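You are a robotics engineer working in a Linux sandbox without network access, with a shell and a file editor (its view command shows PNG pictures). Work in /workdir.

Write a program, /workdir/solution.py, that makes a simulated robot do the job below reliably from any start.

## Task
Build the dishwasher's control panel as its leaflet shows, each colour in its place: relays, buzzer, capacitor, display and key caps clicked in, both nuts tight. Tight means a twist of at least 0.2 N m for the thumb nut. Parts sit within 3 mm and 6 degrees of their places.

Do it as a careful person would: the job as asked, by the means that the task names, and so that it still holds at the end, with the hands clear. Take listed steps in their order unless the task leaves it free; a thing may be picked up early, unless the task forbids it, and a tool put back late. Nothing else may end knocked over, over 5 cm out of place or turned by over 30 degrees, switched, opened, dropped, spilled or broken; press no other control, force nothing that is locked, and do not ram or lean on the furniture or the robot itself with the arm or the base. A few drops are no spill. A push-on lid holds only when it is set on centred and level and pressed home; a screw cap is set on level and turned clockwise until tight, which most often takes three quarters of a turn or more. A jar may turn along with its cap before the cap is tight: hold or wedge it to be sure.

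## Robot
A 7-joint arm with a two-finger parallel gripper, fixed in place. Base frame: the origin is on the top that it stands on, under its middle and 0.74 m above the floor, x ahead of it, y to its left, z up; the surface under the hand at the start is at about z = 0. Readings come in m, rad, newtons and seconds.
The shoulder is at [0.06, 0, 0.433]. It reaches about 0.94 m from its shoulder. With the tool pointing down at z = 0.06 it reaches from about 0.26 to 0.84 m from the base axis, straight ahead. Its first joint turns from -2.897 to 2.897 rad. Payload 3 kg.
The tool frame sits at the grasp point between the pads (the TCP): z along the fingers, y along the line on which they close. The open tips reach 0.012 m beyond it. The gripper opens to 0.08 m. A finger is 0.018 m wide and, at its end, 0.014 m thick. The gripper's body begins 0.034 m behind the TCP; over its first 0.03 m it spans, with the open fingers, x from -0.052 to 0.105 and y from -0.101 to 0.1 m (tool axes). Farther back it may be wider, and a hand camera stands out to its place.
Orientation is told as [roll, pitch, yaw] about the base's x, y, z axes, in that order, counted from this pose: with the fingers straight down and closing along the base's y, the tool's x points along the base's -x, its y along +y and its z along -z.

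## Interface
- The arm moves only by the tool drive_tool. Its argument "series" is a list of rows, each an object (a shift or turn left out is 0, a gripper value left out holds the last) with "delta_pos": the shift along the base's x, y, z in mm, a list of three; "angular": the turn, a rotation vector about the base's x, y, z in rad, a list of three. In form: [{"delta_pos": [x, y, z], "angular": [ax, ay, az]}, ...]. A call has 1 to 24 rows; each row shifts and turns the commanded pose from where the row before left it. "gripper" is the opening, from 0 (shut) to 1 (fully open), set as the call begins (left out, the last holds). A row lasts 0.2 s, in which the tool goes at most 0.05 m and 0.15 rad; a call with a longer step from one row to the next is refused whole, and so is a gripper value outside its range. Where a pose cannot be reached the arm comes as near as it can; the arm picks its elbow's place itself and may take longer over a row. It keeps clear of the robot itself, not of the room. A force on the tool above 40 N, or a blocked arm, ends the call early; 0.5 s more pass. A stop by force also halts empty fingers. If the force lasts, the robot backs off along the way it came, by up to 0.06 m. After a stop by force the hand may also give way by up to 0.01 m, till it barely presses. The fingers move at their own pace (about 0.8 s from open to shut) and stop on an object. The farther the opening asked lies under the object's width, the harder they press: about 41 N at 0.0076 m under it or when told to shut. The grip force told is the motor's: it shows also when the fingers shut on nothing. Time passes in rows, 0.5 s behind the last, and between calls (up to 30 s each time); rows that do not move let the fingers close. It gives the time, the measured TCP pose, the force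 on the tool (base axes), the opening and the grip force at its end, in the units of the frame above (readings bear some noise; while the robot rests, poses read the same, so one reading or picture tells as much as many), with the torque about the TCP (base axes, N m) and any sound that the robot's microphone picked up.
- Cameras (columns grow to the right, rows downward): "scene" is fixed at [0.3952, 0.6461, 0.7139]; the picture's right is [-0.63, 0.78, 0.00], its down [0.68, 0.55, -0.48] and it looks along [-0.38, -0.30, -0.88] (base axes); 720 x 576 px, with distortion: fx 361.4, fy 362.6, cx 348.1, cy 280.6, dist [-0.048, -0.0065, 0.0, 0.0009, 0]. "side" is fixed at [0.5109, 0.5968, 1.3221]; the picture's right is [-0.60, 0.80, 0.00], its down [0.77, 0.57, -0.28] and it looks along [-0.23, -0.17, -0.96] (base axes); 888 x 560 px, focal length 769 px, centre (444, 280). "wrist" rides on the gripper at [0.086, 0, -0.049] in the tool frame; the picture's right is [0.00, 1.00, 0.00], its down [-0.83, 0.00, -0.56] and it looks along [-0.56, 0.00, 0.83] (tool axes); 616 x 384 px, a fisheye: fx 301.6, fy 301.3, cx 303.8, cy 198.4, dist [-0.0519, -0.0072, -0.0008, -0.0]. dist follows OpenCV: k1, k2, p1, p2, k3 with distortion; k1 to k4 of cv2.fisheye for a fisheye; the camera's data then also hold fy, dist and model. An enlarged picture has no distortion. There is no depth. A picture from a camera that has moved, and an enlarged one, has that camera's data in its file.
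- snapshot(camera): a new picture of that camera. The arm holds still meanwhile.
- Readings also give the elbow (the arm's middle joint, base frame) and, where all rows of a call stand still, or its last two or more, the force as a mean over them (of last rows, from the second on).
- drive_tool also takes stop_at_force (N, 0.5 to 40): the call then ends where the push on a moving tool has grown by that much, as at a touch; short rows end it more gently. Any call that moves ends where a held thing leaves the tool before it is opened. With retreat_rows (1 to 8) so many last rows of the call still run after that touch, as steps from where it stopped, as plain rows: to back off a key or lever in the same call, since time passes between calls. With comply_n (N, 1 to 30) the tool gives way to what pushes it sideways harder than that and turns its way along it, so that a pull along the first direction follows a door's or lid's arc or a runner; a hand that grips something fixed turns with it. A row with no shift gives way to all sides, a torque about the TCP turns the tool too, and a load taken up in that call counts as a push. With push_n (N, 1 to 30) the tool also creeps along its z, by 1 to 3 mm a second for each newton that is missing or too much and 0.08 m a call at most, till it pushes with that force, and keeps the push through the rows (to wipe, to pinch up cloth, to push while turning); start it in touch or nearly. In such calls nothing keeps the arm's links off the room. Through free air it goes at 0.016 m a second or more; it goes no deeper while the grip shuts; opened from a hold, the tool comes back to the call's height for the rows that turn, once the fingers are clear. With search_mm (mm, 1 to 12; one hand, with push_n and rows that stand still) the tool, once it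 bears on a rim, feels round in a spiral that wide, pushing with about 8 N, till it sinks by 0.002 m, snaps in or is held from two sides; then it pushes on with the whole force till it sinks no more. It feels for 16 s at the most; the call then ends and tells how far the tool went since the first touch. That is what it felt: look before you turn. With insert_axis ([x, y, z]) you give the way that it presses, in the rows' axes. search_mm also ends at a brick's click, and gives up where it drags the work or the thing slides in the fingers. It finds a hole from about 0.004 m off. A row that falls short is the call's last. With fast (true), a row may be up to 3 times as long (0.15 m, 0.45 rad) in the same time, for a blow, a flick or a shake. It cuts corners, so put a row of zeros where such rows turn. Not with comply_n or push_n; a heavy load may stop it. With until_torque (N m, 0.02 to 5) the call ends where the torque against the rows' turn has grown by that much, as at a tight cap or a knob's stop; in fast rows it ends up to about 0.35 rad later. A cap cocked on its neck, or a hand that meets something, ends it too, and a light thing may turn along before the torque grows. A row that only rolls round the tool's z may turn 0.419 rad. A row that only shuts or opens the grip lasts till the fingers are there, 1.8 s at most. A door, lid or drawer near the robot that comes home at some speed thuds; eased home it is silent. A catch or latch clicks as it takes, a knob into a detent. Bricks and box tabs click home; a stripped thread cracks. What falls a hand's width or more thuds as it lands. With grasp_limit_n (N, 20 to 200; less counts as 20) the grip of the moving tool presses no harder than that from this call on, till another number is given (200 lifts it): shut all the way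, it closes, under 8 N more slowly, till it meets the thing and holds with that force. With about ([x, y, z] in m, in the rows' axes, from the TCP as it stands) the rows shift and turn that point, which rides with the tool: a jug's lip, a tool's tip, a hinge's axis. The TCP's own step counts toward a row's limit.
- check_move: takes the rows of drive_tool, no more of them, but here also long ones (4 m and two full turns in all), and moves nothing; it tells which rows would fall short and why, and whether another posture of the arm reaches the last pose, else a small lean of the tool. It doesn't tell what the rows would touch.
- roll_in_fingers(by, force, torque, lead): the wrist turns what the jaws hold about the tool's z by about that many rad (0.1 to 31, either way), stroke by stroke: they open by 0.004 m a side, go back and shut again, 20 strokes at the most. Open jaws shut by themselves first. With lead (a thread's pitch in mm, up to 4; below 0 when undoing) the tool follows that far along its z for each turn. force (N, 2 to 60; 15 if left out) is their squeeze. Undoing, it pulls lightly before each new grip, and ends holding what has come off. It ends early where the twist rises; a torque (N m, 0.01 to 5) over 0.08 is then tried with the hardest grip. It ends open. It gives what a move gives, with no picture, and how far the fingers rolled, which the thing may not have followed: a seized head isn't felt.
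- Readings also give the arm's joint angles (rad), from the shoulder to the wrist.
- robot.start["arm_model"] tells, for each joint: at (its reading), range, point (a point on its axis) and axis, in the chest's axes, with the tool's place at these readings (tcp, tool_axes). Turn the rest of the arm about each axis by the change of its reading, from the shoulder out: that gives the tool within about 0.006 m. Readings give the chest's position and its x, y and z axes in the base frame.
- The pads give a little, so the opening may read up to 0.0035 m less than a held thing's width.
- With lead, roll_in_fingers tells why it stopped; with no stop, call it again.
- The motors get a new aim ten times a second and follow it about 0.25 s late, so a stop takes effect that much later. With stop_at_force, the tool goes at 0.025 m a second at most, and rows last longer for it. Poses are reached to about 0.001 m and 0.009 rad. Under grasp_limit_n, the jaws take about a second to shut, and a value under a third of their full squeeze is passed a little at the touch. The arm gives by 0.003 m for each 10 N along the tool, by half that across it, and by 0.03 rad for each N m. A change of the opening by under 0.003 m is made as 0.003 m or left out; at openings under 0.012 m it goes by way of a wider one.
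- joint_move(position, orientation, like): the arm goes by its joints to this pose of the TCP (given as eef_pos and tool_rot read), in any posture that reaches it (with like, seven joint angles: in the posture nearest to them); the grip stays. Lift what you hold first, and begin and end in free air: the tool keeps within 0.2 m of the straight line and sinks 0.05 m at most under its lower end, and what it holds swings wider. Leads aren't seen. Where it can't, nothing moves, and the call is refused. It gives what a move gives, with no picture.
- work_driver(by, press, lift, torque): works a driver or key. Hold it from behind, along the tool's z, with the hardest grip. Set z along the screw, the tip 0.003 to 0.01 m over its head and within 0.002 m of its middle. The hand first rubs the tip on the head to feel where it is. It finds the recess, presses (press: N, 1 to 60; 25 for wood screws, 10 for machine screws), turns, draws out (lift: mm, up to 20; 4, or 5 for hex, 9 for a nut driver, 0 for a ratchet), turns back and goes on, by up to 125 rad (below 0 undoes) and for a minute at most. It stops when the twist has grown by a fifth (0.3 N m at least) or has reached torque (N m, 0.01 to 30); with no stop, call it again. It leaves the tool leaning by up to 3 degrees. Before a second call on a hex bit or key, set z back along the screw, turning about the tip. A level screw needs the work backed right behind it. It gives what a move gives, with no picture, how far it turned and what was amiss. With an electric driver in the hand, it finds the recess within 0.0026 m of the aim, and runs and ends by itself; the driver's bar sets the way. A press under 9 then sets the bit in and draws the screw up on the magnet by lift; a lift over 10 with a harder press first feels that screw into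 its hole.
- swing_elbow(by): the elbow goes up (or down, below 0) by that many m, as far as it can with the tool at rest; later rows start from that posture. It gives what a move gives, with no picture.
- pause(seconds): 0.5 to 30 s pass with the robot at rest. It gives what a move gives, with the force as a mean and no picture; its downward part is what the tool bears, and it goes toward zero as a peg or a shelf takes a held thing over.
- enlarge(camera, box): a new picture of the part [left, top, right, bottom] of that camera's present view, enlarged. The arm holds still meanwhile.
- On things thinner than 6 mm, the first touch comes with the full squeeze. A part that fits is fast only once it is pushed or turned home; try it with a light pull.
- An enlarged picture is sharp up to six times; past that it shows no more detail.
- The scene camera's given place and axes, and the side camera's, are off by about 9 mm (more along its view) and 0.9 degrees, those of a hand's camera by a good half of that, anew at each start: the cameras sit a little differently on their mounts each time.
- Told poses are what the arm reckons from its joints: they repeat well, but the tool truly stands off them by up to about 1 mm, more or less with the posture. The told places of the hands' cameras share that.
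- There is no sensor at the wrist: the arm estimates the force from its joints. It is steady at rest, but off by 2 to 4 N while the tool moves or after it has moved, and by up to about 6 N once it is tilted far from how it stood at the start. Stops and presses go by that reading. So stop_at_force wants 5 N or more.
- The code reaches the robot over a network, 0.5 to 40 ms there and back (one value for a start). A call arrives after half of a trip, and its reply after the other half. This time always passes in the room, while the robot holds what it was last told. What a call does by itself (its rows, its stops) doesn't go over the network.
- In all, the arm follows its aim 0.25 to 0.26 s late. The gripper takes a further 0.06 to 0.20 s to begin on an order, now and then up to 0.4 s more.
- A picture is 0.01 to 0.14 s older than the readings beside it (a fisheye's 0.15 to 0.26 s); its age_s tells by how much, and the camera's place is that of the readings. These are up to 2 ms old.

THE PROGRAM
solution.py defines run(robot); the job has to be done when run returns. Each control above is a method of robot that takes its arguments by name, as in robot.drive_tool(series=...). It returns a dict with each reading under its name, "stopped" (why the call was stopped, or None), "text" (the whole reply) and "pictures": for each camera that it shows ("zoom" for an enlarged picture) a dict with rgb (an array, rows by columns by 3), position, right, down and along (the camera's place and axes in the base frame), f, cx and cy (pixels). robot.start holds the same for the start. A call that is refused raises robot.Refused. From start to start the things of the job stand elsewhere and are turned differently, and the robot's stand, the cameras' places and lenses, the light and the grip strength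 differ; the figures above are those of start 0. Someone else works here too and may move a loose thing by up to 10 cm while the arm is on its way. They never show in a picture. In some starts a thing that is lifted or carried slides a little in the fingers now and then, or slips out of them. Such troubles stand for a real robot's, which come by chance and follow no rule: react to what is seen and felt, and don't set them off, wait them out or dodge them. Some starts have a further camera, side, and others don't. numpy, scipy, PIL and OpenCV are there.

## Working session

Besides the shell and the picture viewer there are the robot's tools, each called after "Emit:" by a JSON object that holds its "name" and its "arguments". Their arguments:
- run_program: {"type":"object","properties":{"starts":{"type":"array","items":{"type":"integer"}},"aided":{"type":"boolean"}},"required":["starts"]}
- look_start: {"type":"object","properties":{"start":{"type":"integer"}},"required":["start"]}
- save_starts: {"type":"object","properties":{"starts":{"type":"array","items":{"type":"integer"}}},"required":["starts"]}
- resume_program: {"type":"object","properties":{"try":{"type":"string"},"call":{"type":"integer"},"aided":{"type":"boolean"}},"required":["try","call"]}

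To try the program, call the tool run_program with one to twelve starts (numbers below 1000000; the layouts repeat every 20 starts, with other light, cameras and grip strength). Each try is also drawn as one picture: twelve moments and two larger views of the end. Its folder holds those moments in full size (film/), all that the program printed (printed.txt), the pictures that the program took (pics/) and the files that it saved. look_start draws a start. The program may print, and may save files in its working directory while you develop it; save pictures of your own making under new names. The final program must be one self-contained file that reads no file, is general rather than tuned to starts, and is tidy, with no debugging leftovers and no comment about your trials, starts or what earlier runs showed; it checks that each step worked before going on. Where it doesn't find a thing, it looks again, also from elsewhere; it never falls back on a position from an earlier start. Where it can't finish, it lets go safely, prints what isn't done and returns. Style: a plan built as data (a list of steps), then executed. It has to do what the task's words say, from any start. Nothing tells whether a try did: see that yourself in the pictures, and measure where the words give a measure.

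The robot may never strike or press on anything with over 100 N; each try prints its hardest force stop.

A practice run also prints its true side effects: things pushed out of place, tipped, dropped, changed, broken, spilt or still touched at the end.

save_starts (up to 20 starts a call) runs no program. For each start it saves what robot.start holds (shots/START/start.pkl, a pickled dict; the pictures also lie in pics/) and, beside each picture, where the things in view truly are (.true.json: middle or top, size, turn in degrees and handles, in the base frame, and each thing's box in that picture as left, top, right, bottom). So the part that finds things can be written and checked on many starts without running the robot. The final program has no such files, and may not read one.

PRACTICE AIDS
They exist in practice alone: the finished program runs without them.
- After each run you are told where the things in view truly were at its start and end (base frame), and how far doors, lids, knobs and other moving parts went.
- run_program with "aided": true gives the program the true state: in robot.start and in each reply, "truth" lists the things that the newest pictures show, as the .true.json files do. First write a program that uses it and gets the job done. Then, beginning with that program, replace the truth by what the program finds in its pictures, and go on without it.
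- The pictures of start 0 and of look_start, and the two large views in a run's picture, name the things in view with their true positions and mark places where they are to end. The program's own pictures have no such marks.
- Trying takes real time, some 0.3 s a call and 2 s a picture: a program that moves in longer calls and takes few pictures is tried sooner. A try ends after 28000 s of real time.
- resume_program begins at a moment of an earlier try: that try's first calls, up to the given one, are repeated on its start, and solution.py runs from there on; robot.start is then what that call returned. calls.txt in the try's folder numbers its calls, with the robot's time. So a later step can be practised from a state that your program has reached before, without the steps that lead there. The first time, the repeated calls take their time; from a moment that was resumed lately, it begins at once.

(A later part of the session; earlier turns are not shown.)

```bash
cd /workdir; cat src/k_work.py
```

```text
# ---------------------------------------------------------------- handling parts

TOUCH = 8.0
SNAP_FORCE = 30.0
NUT_OPENING = 0.034
NUT_TORQUE = 0.3
TIGHT_PLAY = 35 * DEG
MOST_TURNING = 65.0
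DARINGS = np.array([0, 0, 0, 0, 0, 0.7, 0.7, 1.4, 1.4, 2, 2]) * MM


class Fitter(Worker):
    """Takes parts, turns them upright and mounts them."""

    def refit(self, part):
        """Trues the poses of a lying part and its neighbours by a close picture; tells whether it lies as was thought."""
        if part.kind.small and part.aloft():
            return True
        old, view = part.pose, self.picture()
        seen = self.find_small([view], 0.11, np.r_[old[:2, 3], 0])
        if not part.kind.small:
            play = [0.004, 0.004, 0.0003, 0, 0, 0.02] + part.tumbled * np.array([0, 0, 0.002, 0.02, 0.02, 0])
            pose, match = fit(part.kind.shape, [self.screens(view, part)], old, play, 0.008)
            part.score = match
            if match > 0.45:
                part.pose, seen = pose, [part]
        note('refit', part.name, part.score if part in seen else 0, between(old, part.pose), view=view, shapes=[(part.kind.shape, part.pose)])
        way, spin = between(old, part.pose)
        hidden = part.kind.small and view.sees(carry(old, part.kind.points)).mean() < 0.4
        if part not in seen and not hidden:
            part.lose()
        elif norm(way) < 0.008 and norm(spin) < 0.2:
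            return True
        self.planner.barred.append(self.arm.aim)
        return False

    def reach(self, stance):
        self.travel(stance.q)
        if not self.arm.can_slide(stance.tool):
            self.planner.barred.append(stance.tool)
            raise Trouble('the arm cannot go down there')

    def take(self, part, move):
        """Grips the part as planned and lifts it; tells False if the part was not as expected."""
        self.arm.jaws(move.width + JAW_PLAY + 0.003)
        self.reach(move.pick)
        if not self.refit(part):
            return False
        tool = part.pose @ move.grasp
        hover = shift(*(move.pick.hover - move.pick.tool)[:3, 3]) @ tool
        obstacles = self.scene.obstacles(*[part] * part.kind.small) + TABLE
        for play in (0.012, 0.008, JAW_PLAY):
            gap = self.planner.body(move.width + play).clearance(blend(hover, tool, np.linspace(0, 1, 6)), obstacles).min()
            if gap > LEAST_GAP:
                break
        if gap < 0:
            return False
        self.arm.jaws(move.width + play)
        self.slide(hover)
        self.way_out = hover
        if not self.slide(tool, 0.003, stop_at_force=TOUCH) and norm(between(self.arm.pose, tool)[0]) > 0.002:
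            self.planner.barred.append(tool)
            part.lose()
            raise Trouble(f'the hand met something on its way to the {part.name}')
        self.arm.jaws(0)
        note('grip', part.name, self.arm.gap, move.width, between(tool, self.arm.pose))
        grasp = inverse(part.pose) @ self.arm.pose @ shift(y=-(inverse(tool) @ self.arm.pose)[Y, 3])
        if self.arm.gap < move.width - 0.0025 and abs(move.grasp[:3, Y]).max() < 0.97:
            grasp = squared(part.kind, grasp, self.arm.gap)
        if abs(self.arm.gap + 0.001 - np.ptp(part.kind.held_points @ grasp[:3, Y])) > 0.0028:
            part.lose()
            raise Trouble(f'the grip on the {part.name} is not as planned')
        self.held, self.grasp, self.width = part, grasp, self.arm.gap
        self.lie = settled(part.kind, self.arm.pose @ inverse(grasp))
        self.slide(hover, 0.005)
        self.way_out = None
        return True

    def see_grasp(self, view):
        """Trues the pose of the held part in the fingers, taking it to have slid only if the picture clearly says so."""
        part, best = self.held, (0.45, self.held.pose)
        self.screens(view, part)
        doubts = np.arange(3) * (0.1 if part.kind.small else 0.05)
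        for doubt, (along, down, spin) in zip(doubts, ((0.1, 0.3, 0.001), (1.5, 3, 0.001), (4, 5, 0.15))):
            play = [along * MM, 0.5 * MM, down * MM, 0.003, spin, 0.003]
            pose, match = fit(part.kind.shape, [view], part.pose, play, 0.002 + 1.5 * down * MM, self.arm.pose)
            note('  grasp', doubt, match, between(inverse(self.grasp), inverse(self.arm.pose) @ pose))
            if match - doubt > best[0]:
                best = (match - doubt, pose)
        note('in hand', part.name, best[0], between(inverse(self.grasp), inverse(self.arm.pose) @ best[1]), view=view, shapes=[(part.kind.shape, best[1])])
        sight = (best[1][:3, 3] - view.eye) / norm(best[1][:3, 3] - view.eye)
        depths = np.linspace(-0.008, 0.008, 81)
        ways = (best[1] - part.pose)[:3, 3] + np.outer(depths, sight)
        ways -= np.outer(ways @ self.arm.pose[:3, Y], self.arm.pose[:3, Y])
        oddness = ((norm(ways[:, :2]) / 0.8) ** 2 + (ways[:, Z] / np.where(ways[:, Z] < 0, 2, 0.7)) ** 2
                   + (depths * norm(part.kind.points).max() / 0.04) ** 2)
        part.pose = shift(*(part.pose - best[1])[:3, 3] + ways[np.argmin(oddness)]) @ best[1]
        self.grasp = inverse(part.pose) @ self.arm.pose

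    def let_go(self, pose):
        """Opens the fingers a little and leaves the held part at this pose."""
        part, self.held = self.held, None
        part.pose = pose
        self.arm.jaws(self.arm.gap + JAW_PLAY + 0.001)
        self.back_off()

    def back_off(self):
        if self.way_out is not None:
            way_out, self.way_out = self.way_out, None
            self.slide(way_out, 0.006)

    def set_down(self, place):
        """Carries the held part to a stance on the table and leaves it there."""
        part = self.held
        self.reach(place)
        view = self.picture()
        self.see_grasp(view)
        self.find_small([view], 0.11, place.tool[:3, 3] * [1, 1, 0])
        landed = part.kind.grounded(place.tool @ inverse(self.grasp))
        if self.body().clearance(place.tool[None], self.scene.obstacles(part))[0] < 0:
            raise Trouble(f'the spot for the {part.name} is taken')
        self.way_out = place.hover
        self.slide(shift(z=-0.001) @ landed @ self.grasp, 0.002, stop_at_force=TOUCH)
        note('set down', part.name, self.arm.stopped[:20], between(landed, part.pose), round(np.arccos(abs(part.pose[Z, :3]).max()) / DEG))
        if part.pose[Z, 3] > landed[Z, 3] + 0.006:
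            self.planner.barred.append(place.tool)
            raise Trouble(f'the {part.name} met something on its way down')
        pose = settled(part.kind, part.pose)
        if pose[Z, Z] < -0.9 and part.ends_alike():
            pose = pose @ turn(X, np.pi)
        self.let_go(pose)

    def shift_part(self, part, move):
        if self.take(part, move):
            self.set_down(move.place)

    def rake(self, part, rake):
        self.arm.jaws(rake.opening)
        self.reach(rake.start)
        old = part.pose
        if not self.refit(part):
            return
        tool = shift(*(part.pose - old)[:3, 3]) @ rake.start.tool
        self.way_out = rake.start.hover
        if not self.slide(tool, 0.003, stop_at_force=TOUCH) and not rake.on_top:
            self.planner.barred.append(tool)
            raise Trouble(f'the fingers found no room behind the {part.name}')
        if rake.on_top:
            self.slide(shift(z=-0.008) @ tool, 0.001, stop_at_force=TOUCH)
            tool = shift(z=-0.0015) @ self.arm.pose
            self.slide(tool)
        self.slide(shift(*rake.stroke) @ tool, 0.003, stop_at_force=15)
        note('rake', part.name, rake.on_top, rake.opening, rake.stroke * 1000, between(tool, self.arm.pose), self.arm.force)
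        part.pose = shift(*(self.arm.pose - tool)[:2, 3]) @ part.pose
        rise = (rake.start.hover - rake.start.tool)[:3, 3]
        self.way_out = shift(*rise - 0.003 * rake.stroke / norm(rake.stroke)) @ self.arm.pose
        self.back_off()
        part.lose()

    def make_way(self, part, plan):
        """Does one thing toward a grip that suits the part's seat."""
        planner = self.planner
        lying = part.pose[Z, Z] < 0.9
        move = lying and planner.to_stand(part) or part.kind.small and planner.aside(part)
        if move:
            return self.shift_part(part, move)
        near = sorted((other for other in self.scene.loose() if other is not part and other.pose is not None),
                      key=lambda other: part.boxes().distance(other.pose[:3, 3]).min())[:4]
        for count in range(1, len(near) + 1):
            if plan(near[:count]) or part.kind.small and planner.aside(part, near[:count]):
                move = planner.aside(near[count - 1])
                if move:
                    return self.shift_part(near[count - 1], move)
        old, chosen = part.pose, None
        for rake in list(itertools.islice(planner.rakes(part), 12)):
            part.pose = shift(*0.8 * rake.stroke) @ old
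            works = plan(near) or planner.aside(part, near)
            part.pose, chosen = old, rake if works or not chosen else chosen
            if works:
                break
        if chosen is None:
            return planner.barred.clear()
        swept = shift(*np.outer(np.linspace(0, 1, 6), chosen.stroke).T)
        for other in near:
            move = part.boxes().clearance(swept, other.boxes()).min() < 0.002 and planner.aside(other)
            if move:
                return self.shift_part(other, move)
        return self.rake(part, chosen)

    def bring(self, part, lifts, rises):
        """Takes the part and holds it over its seat; gives the transfer."""
        plan = lambda without=(): self.planner.to_seat(part, lifts, rises, without)
        for daring in DARINGS:
            self.planner.daring = daring
            if part.pose is None:
                self.locate(part)
            move = None if part.kind.small and part.aloft() else plan()
            if move is None:
                self.make_way(part, plan)
            elif self.take(part, move):
                self.planner.daring, self.arm.snapped = 0.0, False
                self.reach(move.place)
                return move
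        raise Trouble(f'the {part.name} could not be brought to its seat')

    def line_up(self, part, move):
        """Looks at the held part; gives its pose at its seat."""
        self.see_grasp(self.picture())
        seat = self.scene.panel @ part.seat
        return seat @ turn(Z, heading(inverse(seat) @ move.goal))

    def hover_at(self, pose):
        """Brings the held part to this pose, which is then the way out."""
        self.slide(pose @ self.grasp)
        self.way_out = self.arm.aim

    def feel_in(self, search):
        """Pushes the held part lightly down and feels round for its seat; tells whether something held it."""
        self.arm.call('drive_tool', series=still(3), push_n=10, search_mm=search, insert_axis=[0, 0, -1], stop_at_force=25)
        self.arm.aim = self.arm.pose
        note('feel', self.arm.stopped[18:60], self.arm.force)
        self.check_grip()
        return bool(self.arm.stopped)

    def lower(self, seat, lift, entry):
        """Lowers the held part till it is by the lift short of its seat, or at least past the entry's height."""
        part, goal = self.held, shift(z=lift - 0.001) @ seat
        for search in (3, 5, None):
            self.slide(goal @ self.grasp, 0.002, stop_at_force=TOUCH)
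            note('lower', part.name, lift, self.arm.stopped[:20], between(seat, part.pose), self.arm.force)
            if self.arm.snapped or part.pose[Z, 3] - seat[Z, 3] < entry:
                return
            if search:
                above = shift(z=0.004) @ self.arm.pose
                if self.feel_in(search):
                    goal = shift(z=(goal - part.pose)[Z, 3]) @ part.pose
                else:
                    self.slide(shift(z=(above - self.arm.pose)[Z, 3]) @ self.arm.pose)
                    self.slide(above)
                    goal = shift(*self.planner.chance.normal(size=2) * 0.6 * MM) @ goal
        self.planner.shunned.append(self.arm.pose)
        raise Trouble(f'the {part.name} does not go into its place')

    def inspect(self, part, play):
        """The pose at which a picture shows a part near its seat, or None."""
        view = self.screens(self.picture(), part)
        pose, match = fit(part.kind.shape, [view], part.pose, play, 0.005, self.scene.panel)
        note('seated', part.name, match, between(self.scene.panel @ part.seat, pose), view=view, shapes=[(part.kind.shape, pose)])
        return pose if match > 0.45 else None

    def lower_onto_studs(self, part):
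        entry = STUD_TOP * MM - part.seat[Z, 3] - (0.024 if part.kind is FASCIA else 0)
        rise = STUD_TOP * MM - part.seat[Z, 3] + 0.01
        move = self.bring(part, (0, 0.003), (rise,))
        seat = self.line_up(part, move)
        lift, side_step = (move.goal - seat)[Z, 3], self.planner.side_step(part)
        self.hover_at(shift(z=lift + rise) @ side_step @ seat)
        for step in (side_step, np.eye(4)):
            if not self.slide(shift(z=entry + 0.0025) @ step @ seat @ self.grasp, 0.002, stop_at_force=TOUCH):
                raise Trouble(f'the {part.name} met something over the studs')
        note('low', between(seat, part.pose))
        self.lower(seat, lift, lift + 0.004)
        self.let_go(seat)
        pose = self.inspect(part, [0.001, 0.001, 0.003, 0.01, 0.01, 0.005])
        if pose is None or abs(carry(pose, part.kind.points) - carry(seat, part.kind.points)).max() > 0.0035:
            part.pose, part.tumbled = seat if pose is None else pose, True
            raise Trouble(f'the {part.name} does not lie flat in its place')

    def insert(self, part):
        """Sets the part into its socket."""
        is_cap = part.kind is KEY_CAP
        move = self.bring(part, (0.008, 0.004, 0) if is_cap else (0, 0.003), (0.028, 0.022))
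        seat = self.line_up(part, move)
        lift = (move.goal - self.scene.panel @ part.seat)[Z, 3]
        self.hover_at(shift(z=lift + (move.place.hover - move.place.tool)[Z, 3]) @ seat)
        self.lower(seat, lift, 0.013 if is_cap else 0.0038)
        if not (is_cap or self.arm.snapped or self.feel_in(3)):
            raise Trouble(f'the {part.name} is not in its socket')
        note('down', between(seat, part.pose), self.arm.snapped)
        part.in_seat = True
        self.let_go(seat)

    def click_in(self, part):
        if not part.in_seat:
            self.insert(part)
        if not self.arm.snapped:
            self.press(part)
        note('clicked', part.name, self.arm.snapped, truth_of(self, part))
        if not self.arm.snapped:
            part.top_known, part.tumbled, part.in_seat = True, True, False
            if not part.kind.mark:
                part.pose = part.pose @ turn(X, np.pi)
            raise Trouble(f'the {part.name} does not click in this way round')

    def press(self, part):
        """Presses a part home with the shut fingers' tips."""
        top = carry(part.pose, part.kind.points)[:, Z].max()
        yaws, tilts = (v.ravel() for v in np.meshgrid(np.arange(12) * np.pi / 6, TILTS[:7]))
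        edges = shift(9 * MM * np.sign(tilts), 0, -TIP)
        tools = shift(*part.pose[:2, 3], top) @ turn(Z, heading(self.scene.panel) + yaws) @ turn(Y, tilts) @ DOWN @ edges
        self.planner.postures = {}
        stance = self.planner.best_stance(tools, 3 * abs(tilts) + abs(np.sin(yaws)), hand(0), self.scene.obstacles(part),
                                          lambda tool: np.outer((0.03, 0.022), UP))
        if stance is None:
            raise Trouble(f'the {part.name} cannot be pressed')
        self.arm.jaws(0)
        self.reach(stance)
        self.way_out = stance.hover
        self.slide(shift(z=0.006) @ stance.tool, 0.003, stop_at_force=TOUCH)
        self.slide(shift(z=-0.012) @ stance.tool, 0.0007, stop_at_force=SNAP_FORCE)
        note('press', self.arm.stopped[:60], between(stance.tool, self.arm.pose), self.arm.force)
        self.back_off()

    def twist(self, start, angle, torque, spin_step=0.135):
        """One clockwise stroke on the nut between the fingers; tells whether the twist soon rose by the torque."""
        self.arm.jaws(0)
        if not 0.022 < self.arm.gap < 0.029:
            raise Trouble('the nut is not between the fingers')
        self.arm.slide(shift(z=-0.0015) @ start @ turn(Z, angle), spin_step=spin_step, until_torque=torque)
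        rose = 'torque grew' in self.arm.stopped and norm(between(start, self.arm.pose)[1]) < TIGHT_PLAY
        note('twist', rose, between(start, self.arm.pose), self.arm.gap, self.arm.force)
        self.arm.jaws(NUT_OPENING)
        self.arm.slide(start)
        return rose

    def screw_on(self, part):
        if not part.in_seat:
            move = self.bring(part, (0.006,), (0.028, 0.02))
            seat = self.line_up(part, move)
            self.hover_at(shift(z=0.024) @ seat)
            self.lower(seat, 0.003, 0.0105)
            self.let_go(seat)
            part.in_seat = True
        stance, angle = self.planner.turning(part, part.pose[:3, 3] + 0.0115 * UP)
        self.arm.jaws(NUT_OPENING)
        self.reach(stance)
        self.way_out = stance.hover
        self.slide(stance.tool, 0.002, stop_at_force=TOUCH)
        rises = []
        while sum(rises[-4:]) < 3 and rises.count(False) * angle < MOST_TURNING:
            rises.append(self.twist(stance.tool, angle, NUT_TORQUE))
        self.twist(stance.tool, min(angle, 1.4), 2 * NUT_TORQUE, 0.06)
        self.back_off()
        pose = self.inspect(part, [0.0003, 0.0003, 0.004, 0, 0, 0])
        note('nut', ''.join(str(int(r)) for r in rises), truth_of(self, part))
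        if pose is None:
            part.lose()
        if pose is None or pose[Z, 3] - part.pose[Z, 3] > 0.002:
            raise Trouble(f'the {part.name} is not screwed down')

    def recover(self):
        """Gets the hand free, and puts down what it holds."""
        self.planner.daring = 0.0
        if self.way_out is not None and not self.held:
            self.arm.jaws(self.arm.gap + JAW_PLAY)
        self.back_off()
        if self.held:
            place = self.planner.unloading(self.held, self.grasp, self.width, self.lie)
            if place is None:
                raise Trouble(f'there is no spot for the {self.held.name}')
            self.set_down(place)

    def withdraw(self):
        """Takes the hand well up and away from the work."""
        if self.scene.panel is not None:
            self.look_at(self.scene.panel[:3, 3], 0.3)
```

```bash
cd /workdir; cat src/z_main.py src/d_arm.py src/h_scene.py; cat dev/show.sh
```

```text
# ---------------------------------------------------------------- the job

def seat(x, y, z):
    return shift(x * MM, y * MM, z * MM)


PLAN = [
    (Fitter.lower_onto_studs, 'circuit board', BOARD, 'green', seat(0, 0, 18)),
    *((Fitter.click_in, f'{colour} relay', RELAY, colour, seat(*place, 31))
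      for colour, place in zip(('black', 'blue', 'orange'), RELAYS)),
    (Fitter.click_in, 'buzzer', BUZZER, 'black', seat(46, 21, 28.5)),
    (Fitter.click_in, 'capacitor', CAPACITOR, 'red', seat(83, 21, 31)),
    (Fitter.click_in, 'display', DISPLAY, 'black', seat(-72, -22, 32.5)),
    (Fitter.lower_onto_studs, 'fascia', FASCIA, 'white', seat(0, 0, 24)),
    *((Fitter.screw_on, f'{side} nut', NUT, 'yellow', seat(*place, 57.5)) for side, place in zip(('left', 'right'), STUDS)),
    *((Fitter.click_in, f'{colour} key cap', KEY_CAP, colour, seat(*place, 47.3))
      for colour, place in zip(('red', 'white', 'yellow', 'purple', 'green'), KEYS)),
]
ATTEMPTS = 24


def attempt(fitter, action, *arguments):
    """Tries an action till it works; tells whether it did."""
    for _ in range(ATTEMPTS):
        try:
            fitter.recover()
            action(fitter, *arguments)
            return True
        except Trouble as trouble:
            note('TROUBLE', str(trouble), '%.0fs' % (time.time() - NOTE['t0']))
    return False


def run(robot):
    parts = [Part(*step[1:]) for step in PLAN]
    fitter = Fitter(robot, parts)
    start_notes(fitter)
    if attempt(fitter, Fitter.survey):
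        after_survey(fitter)
        for (action, *_), part in zip(PLAN, parts):
            part.mounted = attempt(fitter, action, part)
            if not part.mounted:
                break
    attempt(fitter, Fitter.withdraw)
    missing = [part.name for part in parts if not part.mounted]
    print('Not mounted: ' + ', '.join(missing) if missing else 'The control panel is built.')


# ---------------------------------------------------------------- moving the arm

def rows_along(poses):
    rows = []
    for a, b in zip(poses, poses[1:]):
        step, spin = between(a, b)
        rows.append({'delta_pos': (step / MM).tolist(), 'angular': spin.tolist()})
    return rows


def rows_between(start, goal, step, spin_step=0.135):
    way, spin = between(start, goal)
    count = int(np.ceil(max(np.clip(norm(way) / step, 1, 24), norm(way) / 0.045, norm(spin) / spin_step)))
    return rows_along(blend(start, goal, np.linspace(0, 1, count + 1)))


def still(count):
    return [{'delta_pos': [0.0, 0.0, 0.0]}] * count


class Arm:
    """The robot's controls in terms of poses, with the commanded pose kept as `aim`."""

    def __init__(self, robot):
        self.robot = robot
        self.snapped = False
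        self.read(robot.start)
        self.aim = self.pose

    def read(self, reply):
        roll, pitch, yaw = reply['tool_rot']
        self.pose = shift(*reply['eef_pos']) @ turn(Z, yaw) @ turn(Y, pitch) @ turn(X, roll) @ DOWN
        self.q = np.array(reply['joint angles'])
        self.gap = reply['finger_gap']
        self.force = np.array(reply['ft_force'])
        self.stopped = reply['stopped'] or ''
        self.snapped |= any(line.startswith('heard') and 'snap' in line for line in reply['text'].splitlines())

    def call(self, control, **arguments):
        try:
            reply = getattr(self.robot, control)(**arguments)
        except self.robot.Refused as refusal:
            raise Blocked(f'{control} was refused: {refusal}') from None
        if 'eef_pos' in reply:
            self.read(reply)
        return reply

    def swing(self, q):
        """Goes by the joints to the posture q, or as far toward it as is granted; tells whether it got there."""
        for share in (1, 0.5, 0.25, 0.12):
            posture = self.q + share * (q - self.q)
            goal = tool_pose(posture)
            angles = Rotation.from_matrix((goal @ DOWN)[:3, :3]).as_euler('xyz')
            try:
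                self.call('joint_move', position=goal[:3, 3].tolist(), orientation=angles.tolist(), like=posture.tolist())
            except Blocked:
                note('REFUSED', share, np.round(self.q, 3).tolist(), np.round(q, 3).tolist())
                continue
            self.aim = self.pose if self.stopped else goal
            return share == 1
        raise Blocked('the arm finds no way')

    def slide(self, goal, step=0.02, spin_step=0.135, **options):
        """Goes straight to the goal; tells whether it went the whole way."""
        self.call('drive_tool', series=rows_between(self.aim, goal, step, spin_step), **options)
        self.aim = self.pose if self.stopped else goal
        return not self.stopped

    def can_slide(self, *goals):
        rows = rows_along([self.aim, *goals])
        return 'fall short' not in self.call('check_move', series=rows)['text']

    def jaws(self, opening):
        self.call('drive_tool', series=still(1), gripper=float(np.clip(opening / 0.08, 0, 1)))


# ---------------------------------------------------------------- what lies where

@dataclass(eq=False)
class Part:
    name: str
    kind: Kind
    colour: str
    seat: np.ndarray
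    pose: np.ndarray = None
    last_place: np.ndarray = None
    sureness: float = 0.0
    top_known: bool = False
    tumbled: bool = False
    in_seat: bool = False
    mounted: bool = False

    def lose(self):
        self.pose, self.last_place = None, self.pose[:3, 3] * [1, 1, 0]
        self.top_known = self.in_seat = False

    def ends_alike(self):
        """Whether nothing tells which end is its top."""
        return self.kind.small and not (self.top_known or self.kind.mark or self.kind is NUT)

    def rests(self):
        """The ways in which it may lie; a nut leaves its usual one only by a fall."""
        return self.kind.rests[:1 if self.kind is NUT and not self.tumbled else None]

    def aloft(self):
        """Whether it lies on something higher than the table."""
        return self.pose is not None and carry(self.pose, self.kind.points)[:, Z].min() > 0.004

    def boxes(self):
        return NOTHING if self.pose is None else self.kind.shape.boxes.at(self.pose)


class Scene:
    """The housing, the room and the parts, as far as they have been seen."""

    def __init__(self, parts):
        self.parts = parts
        self.panel = None
        self.leaflet = None
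        self.table_shade = None

    def stand_up(self):
        """The leaflet, which stands behind the housing."""
        if self.leaflet is None:
            return LEAFLET.boxes.grown(0.035).at(self.panel @ LEAFLET_PLACE)
        return LEAFLET.boxes.grown(0.003).at(self.leaflet)

    def room(self):
        if self.panel is None:
            return STAND
        return sum((part.boxes() for part in self.parts if part.mounted),
                   STAND + (HOUSING.boxes + WALLS + OTHER_WORK).at(self.panel) + self.stand_up())

    def obstacles(self, *without):
        return sum((part.boxes().grown(1.5 * MM) for part in self.loose() if part not in without), self.room())

    def ledges(self, place):
        """Points on the things near a place that a falling part may come down on, the nearest first."""
        things = sum((part.boxes() for part in self.parts), STAND[:1] + HOUSING.boxes.at(self.panel))
        steps, heights = np.arange(-150, 151, 10), np.arange(0, 0.102, 0.002)
        spots = place * [1, 1, 0] + grid(steps, steps, 0)
        spots[:, Z] = ((things.distance(spots[:, None] + np.outer(heights, UP)).min(-1) < 0.001) * heights).max(1)
        spots = spots[spots[:, Z] > 0]
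        return spots[np.argsort(norm(spots - place))]

    def loose(self):
        return [part for part in self.parts if not part.mounted]

    @staticmethod
    def ease(spots, obstacles):
        """High for places with much room round them and within easy reach."""
        reach = norm(spots[:, :2] - SHOULDER[:2])
        return np.minimum(obstacles.distance(spots).min(1), 0.13) - 0.6 * np.maximum(abs(reach - 0.46) - 0.08, 0)

    def open_spots(self, part, count=6):
        spots = carry(self.panel, grid(np.arange(-460, 461, 20), np.arange(-180, 301, 20), 10))
        obstacles = self.obstacles(part)
        merit = self.ease(spots, obstacles) - 0.08 * norm(spots - part.pose[:3, 3])
        merit[obstacles.distance(spots).min(1) < norm(part.kind.points).max() + 0.01] = -np.inf
        chosen = []
        while len(chosen) < count and np.isfinite(merit.max()):
            chosen.append(spots[np.argmax(merit)])
            merit[norm(spots - chosen[-1]) < 0.07] = -np.inf
        return np.reshape(chosen, (-1, 3))
show () 
{ 
    awk -v a=$2 -v b=$3 '{n=substr($1,2)+0} n>=a&&n<=b' runs/${R:-032}_start$1/log.txt | grep -v "REFUSED\|  grasp\|  fallen" | sed -E 's/ +/ /g; s/\[ /[/g; s/ \]/]/g; s/-?0\. /0 /g; s/-?0\.\]/0]/g; s/stopped in row/row/; s/the force on the tool/F/' | cut -c1-${4:-150}
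}
```

```bash
cd /workdir; cat src/i_plan.py
```

```text
# ---------------------------------------------------------------- planning grips

LEAST_GAP = 1.2 * MM
JAW_PLAY = 5 * MM
TILTS = np.array([0, 10, -10, 20, -20, -28, 30, 40, 45, 50, 55]) * DEG
PAD = grid(np.arange(-8, 9, 2), np.arange(-7, 12, 2), 0)[:, [X, Z, Y]]


@dataclass
class Stance:
    """A tool pose at the work, the pose from which the tool goes straight there, and the posture at that."""
    cost: float
    tool: np.ndarray
    hover: np.ndarray
    q: np.ndarray


@dataclass
class Transfer:
    """A grip of some width, as the tool's pose in the part's axes, with where it is taken and let go."""
    grasp: np.ndarray
    width: float
    pick: Stance
    place: Stance

    @property
    def goal(self):
        return self.place.tool @ inverse(self.grasp)


@dataclass
class Rake:
    """A stroke along the table with the fingers opened so far, which begins behind a part or on top of it."""
    start: Stance
    opening: float
    stroke: np.ndarray
    on_top: bool


def levelled(pose):
    """The pose with its axes renamed so that z is the one that points most upward."""
    up = np.argmax(abs(pose[Z, :3]))
    x, z = pose[:3, (up + 1) % 3], pose[:3, up] * np.sign(pose[Z, up])
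    renamed = pose.copy()
    renamed[:3, :3] = np.array([x, np.cross(z, x), z]).T
    return renamed


def settled(kind, pose):
    """The pose in which a part comes to rest that is let go on the table at this pose."""
    flat = levelled(pose)
    return kind.grounded(shift(*pose[:3, 3]) @ turn(Z, heading(flat)) @ inverse(flat) @ pose)


def grasps(part, askew):
    """Tool poses at which the pads hold the part, with their widths and costs.

    askew allows a rough grip; in a socket, where the part cannot turn, only one from corner to corner.
    """
    kind, grip = part.kind, part.kind.grip.at(part.pose)
    base = levelled(grip.poses[0])
    standing = kind.round and upright(part.pose)
    points = carry(inverse(base) @ part.pose, kind.held_points)
    top = carry(inverse(base), grip.corners()[0])[:, Z].max()
    tools, widths, costs = [], [], []
    for yaw in np.arange(0, 360, 30 if standing else 90 if not askew else 45 if part.aloft() else 22.5):
        length, width, _ = np.ptp(carry(turn(Z, -yaw * DEG), points), axis=0)
        if width > 0.06:
            continue
        along = np.arange(-5, 6) * max(length / 14, 2.5 * MM)
        along, height, tilt = (v.ravel() for v in np.meshgrid(along, top + np.arange(-8, 13, 1.5) * MM, TILTS))
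        tool = base @ turn(Z, yaw * DEG) @ shift(along, 0, height) @ turn(Y, tilt) @ DOWN
        pads = carry(inverse(grip.poses[0]) @ tool, PAD)
        touch = (abs(pads) < grip.halves[0]).all(-1)
        area = touch.sum(1)
        aside = norm((pads * touch[..., None]).sum(1)[:, :2]) / np.maximum(area, 1)
        good = (area >= (8 if kind.round else 18)) & (aside < (1 * MM if kind.round else 0.3 * length))
        tools.append(tool[good])
        widths.append(np.full(good.sum(), width))
        costs.append((1.2 * abs(tilt) + 1.5 * (1 - area / max(area.max(), 1)) + 3 * aside / length + abs(along) * 10
                      + (0 if standing else 1.5 * bool(yaw % 90)))[good])
    return np.concatenate(tools), np.concatenate(widths), np.concatenate(costs)


def squared(kind, grasp, gap):
    """The grasp after the part has turned flat against the pads, which stand so far apart."""
    axis = np.argmin(abs(np.ptp(kind.held_points, axis=0) - gap - 0.001) - 0.004 * abs(grasp[:3, Y]))
    spin = Rotation.align_vectors([np.copysign(np.eye(3)[axis], grasp[:3, Y])], [grasp[:3, Y]])[0]
    return nudge([0, 0, 0, *spin.as_rotvec()]) @ grasp


def crowding(gaps):
    return np.where(gaps > LEAST_GAP, 1.5 * np.maximum(1 - gaps / 0.007, 0) ** 2, np.inf)


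class Planner:
    """Finds grips and postures that suit both ends of a move."""

    def __init__(self, scene, arm):
        self.scene, self.arm = scene, arm
        self.barred, self.shunned = [], []
        self.postures = {}
        self.daring = 0.0
        self.chance = np.random.default_rng(0)

    def body(self, opening):
        """The hand, taken as slimmer than its boxes when nothing else has worked."""
        return hand(opening).grown(-self.daring)

    def is_barred(self, tool):
        return any(norm(way) < 0.015 and norm(spin) < 0.15 for way, spin in (between(tool, bad) for bad in self.barred))

    def stance(self, tool, body, obstacles, ways):
        """The first of the ways by which the body gets to this pose, as a stance, or None."""
        key = (*np.rint(tool[:3, 3] / 0.015), *np.rint(tool[:3, :2] * 20).ravel())
        for rank, way in enumerate(ways):
            hover = shift(*way) @ tool
            if (self.postures.get((rank, *key), True) and not self.is_barred(tool) and not self.is_barred(hover)
                    and body.clearance(blend(hover, tool, np.arange(6) / 6), obstacles, 0.003).min() > LEAST_GAP):
                found = self.postures[(rank, *key)] = best_posture([hover, tool], obstacles, self.arm.q)
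                if found:
                    return Stance(found[0] + 0.1 * rank, tool, hover, found[1][0])
        return None

    def best_stance(self, tools, costs, body, obstacles, ways, limit=np.inf):
        """The cheapest stance at one of the tool poses; ways gives the ways for a pose."""
        costs = np.where(within_reach(tools), costs + crowding(body.clearance(tools, obstacles, 0.007)), np.inf)
        for bad in self.shunned:
            costs += 2 * (norm(tools[:, :3, 3] - bad[:3, 3]) < 0.02) * (tools[:, :3, X] @ bad[:3, X] > 0.7)
        best = None
        for k in np.argsort(costs)[:40]:
            if not costs[k] + 0.6 < limit:
                break
            found = self.stance(tools[k], body, obstacles, ways(tools[k]))
            if found and found.cost + costs[k] < limit:
                found.cost = limit = found.cost + costs[k]
                best = found
        return best

    @staticmethod
    def ways_in(tool):
        back, out = -tool[:3, Z], outward(tool[:3, 3])
        return [0.035 * UP, 0.035 * back, 0.025 * (UP + out), 0.018 * UP, 0.02 * back, 0.012 * UP + 0.025 * out]

    def transfer(self, part, goals, goal_costs, ways=None, askew=False, without=()):
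        """The cheapest way to take the part to one of the goals in one grip, or None."""
        self.postures = {}
        obstacles = self.scene.obstacles(part, *without) + TABLE
        around = obstacles if part.kind.small else obstacles + part.boxes()
        tools, widths, costs = grasps(part, askew)
        crowded = np.where(within_reach(tools), 0, np.inf)
        for width in np.unique(widths):
            crowded[widths == width] += crowding(self.body(width + JAW_PLAY).clearance(tools[widths == width], around, 0.007))
        best, limit, tried = None, np.inf, 0
        lift_outs = np.outer((0.035, 0.024) if part.kind.small else (0.05,), UP)
        for k in np.argsort(costs + crowded):
            if not costs[k] + crowded[k] + 1.5 < limit or tried > (12 if best else 150):
                break
            body, grasp = self.body(widths[k] + JAW_PLAY), inverse(part.pose) @ tools[k]
            places = goals @ grasp
            able = places[:, Z, Z] < -0.45
            able[able] = body.clearance(places[able], obstacles, 0.002) > LEAST_GAP
            if not able.any():
                continue
            known = len(self.postures)
            pick = self.stance(tools[k], body, around, lift_outs if part.aloft() else self.ways_in(tools[k]))
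            if pick:
                spent = costs[k] + crowded[k] + pick.cost
                place = self.best_stance(places[able], goal_costs[able], body, obstacles, ways or self.ways_in, limit - spent)
                if place:
                    best, limit = Transfer(grasp, widths[k], pick, place), spent + place.cost
            tried += bool(best) or len(self.postures) > known
        return best

    def to_seat(self, part, lifts, rises, without=()):
        """A transfer that ends over the part's seat, by one of the lifts short of it."""
        if part.pose[Z, Z] < 0.9:
            return None
        spins = turn(Z, np.arange(part.kind.spins) * 2 * np.pi / part.kind.spins)
        seat = self.side_step(part) @ self.scene.panel @ part.seat
        goals = np.concatenate([seat @ shift(z=lift) @ spins for lift in lifts])
        costs = np.repeat(0.5 * np.arange(len(lifts)), len(spins))
        return self.transfer(part, goals, costs, lambda tool: np.outer(rises, UP), without=without)

    def side_step(self, part):
        """The least shift from over its seat at which a large part passes the edge of the robot's stand."""
        if part.kind.small:
            return np.eye(4)
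        steps = shift(*(grid(np.arange(-8, 9, 4), np.arange(-8, 9, 4), 0) @ self.scene.panel[:3, :3].T).T)
        gaps = part.kind.shape.boxes.clearance(steps @ self.scene.panel @ shift(z=0.072), STAND, 0.005)
        return steps[np.argmax(gaps - 0.1 * norm(steps[:, :3, 3]))]

    def turning(self, part, centre):
        """The stance that begins the longest free clockwise stroke about an upright, and the stroke's angle."""
        body, obstacles = self.body(2 * part.kind.shape.boxes.halves[0, X] + 0.008), self.scene.obstacles(part)
        tools = shift(*centre) @ turn(Z, -np.arange(72) * 10 * DEG) @ DOWN
        free = body.clearance(tools, obstacles, 0.005) > 2 * MM
        for count in (16, 12, 9, 7, 5, 3):
            stances = []
            for k in range(0, 36, 1 + count // 6):
                hover = shift(z=0.025) @ tools[k]
                if free[k:k + count + 1].all() and not self.is_barred(tools[k]):
                    found = best_posture([hover, *tools[[k, k + count // 2, k + count]]], obstacles, self.arm.q)
                    if found:
                        stances.append(Stance(found[0], tools[k], hover, found[1][0]))
            if stances:
                return min(stances, key=lambda stance: stance.cost), count * 10 * DEG
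        raise Trouble(f'there is no room to turn the {part.name}')

    def table_goals(self, part, lies, lie_costs):
        """Poses and costs for the part on the open spots, turned as in one of the lies, at any heading."""
        goals, costs = [], []
        for rank, spot in enumerate(self.scene.open_spots(part)):
            for lie, cost in zip(lies, lie_costs):
                poses = turn(Z, np.arange(12) * np.pi / 6) @ shift(*-lie[:3, 3]) @ lie
                goals += list(part.kind.grounded(shift(*spot) @ poses))
                costs += [0.15 * rank + cost] * len(poses)
        return np.reshape(goals, (-1, 4, 4)), np.array(costs)

    def unloading(self, part, grasp, width, lie):
        """A stance at which the held part can be put down, turned as in the lie."""
        self.postures = {}
        goals, costs = self.table_goals(part, [lie], [0.0])
        return self.best_stance(goals @ grasp, costs, self.body(width + JAW_PLAY), self.scene.obstacles(part) + TABLE, self.ways_in)

    def to_stand(self, part, without=()):
        """A transfer that stands the part up, or lays it down if it stands on its head."""
        pose = settled(part.kind, part.pose)
        level = levelled(pose)
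        sizes = np.ptp(carry(inverse(level) @ pose, part.kind.points), axis=0)
        lies, costs = [], []
        for axis, sign in itertools.product((X, Y), (1, -1)):
            rolled = lambda angle: level @ turn(axis, sign * angle * DEG) @ inverse(level) @ pose
            top = rolled(90)[Z, Z]
            if top > 0.7 or top < -0.7 and part.ends_alike() or pose[Z, Z] < -0.7:
                shortfalls = np.array((7, 20, 32) if sizes[Z] > 0.9 * sizes[1 - axis] else (2, 7, 13))
                lies += list(rolled(90 - shortfalls))
                costs += list(shortfalls / shortfalls[-1])
        return self.transfer(part, *self.table_goals(part, lies, costs), without=without)

    def aside(self, part, without=()):
        """A transfer that only moves the part to where there is room."""
        goals = self.table_goals(part, [settled(part.kind, part.pose)], [0.0])
        return self.transfer(part, *goals, askew=part.kind.small, without=without)

    def rakes(self, part):
        """Ways to draw the part along the table with a fingertip behind it or on top of it, the best first."""
        base, small = levelled(part.kind.grip.at(part.pose).poses[0]), part.kind.small
        room, obstacles = self.scene.room(), self.scene.obstacles() + TABLE
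        yaw, slant, length, quarter, tilt, roll, depth, aside = self.chance.uniform(
            (0, -0.35, 0.025, 0, TILTS.min(), -0.55, 0.005, -0.006), (4, 0.35, 0.11, 4, TILTS.max(), 0.55, 0.01, 0.006),
            (40000 if self.daring else 4000, 8)).T
        on_top = (np.arange(len(yaw)) % 3 > 0) & small
        roll[::2] = 0
        faces = base @ turn(Z, (yaw if small else np.floor(yaw)) * np.pi / 2)
        strokes = (faces @ turn(Z, slant))[:, :3, X] * length[:, None]
        eases = self.scene.ease(base[:3, 3] + np.vstack([np.zeros(3), strokes]), STAND + self.scene.stand_up())
        rolling = norm(np.cross(strokes, part.pose[:3, Z])) / length * (part.kind.round and not upright(part.pose))
        costs = (abs(tilt) + 2 * abs(roll) + abs(slant) + 15 * length - 40 * (eases[1:] - eases[0]) + (1 + 3 * on_top) * rolling
                 + np.where(on_top, 100 * abs(aside) - 1.5, 0.5 * (quarter % 2 > 1) - 150 * depth))
        leans = turn(Z, np.where(on_top, quarter, np.floor(quarter)) * np.pi / 2) @ turn(Y, tilt) @ turn(X, roll) @ DOWN
        local = carry(inverse(faces), carry(part.pose, part.kind.held_points[::3 if part.kind.round else 1]))
        narrow, found = 0 if small else 15, []
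        for half, sides in ((narrow, (-narrow - 14, narrow + 14)), (40, (40, 54)), (40, (-54, -40))):
            tips = carry(leans, np.vstack([grid((-9, 9), sides, z) for z in (12, 2)]))
            behind = np.c_[local[..., X].min(1) - tips[..., X].max(1) - 4 * MM, -tips[..., Y].mean(1),
                           local[..., Z].max(1) - tips[..., Z].min(1) - depth]
            lowest = np.exp(-tips[..., Z:] / (0.5 * MM))
            above = np.c_[aside, 0 * aside, local[..., Z].max(1) + 3 * MM] - (tips * lowest).sum(1) / lowest.sum(1)
            tools = faces @ shift(*np.where(on_top[:, None], above, behind).T) @ leans
            able, body = np.nonzero(within_reach(tools))[0], self.body(2 * half * MM)
            for share in np.linspace(0, 1, 6):
                moves = shift(*share * strokes[able].T)
                sunk = shift(z=-4 * MM * on_top[able] * bool(share)) @ moves @ tools[able]
                able = able[(body.clearance(sunk, room if share else obstacles, 0.002) > LEAST_GAP)
                            & (part.boxes().clearance(moves, room, 0.002) > -0.001)]
            found += [(costs[k] + half / 40, k, tools[k], 2 * half * MM) for k in able if eases[k + 1] > eases[0]]
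        self.postures = {}
        for _, k, tool, opening in sorted(found, key=lambda rake: rake[0])[:150]:
            start = self.stance(tool, self.body(opening), obstacles, self.ways_in(tool))
            if start and follow(start.q, shift(*strokes[k]) @ tool) is not None:
                yield Rake(start, opening, strokes[k], on_top[k])
```

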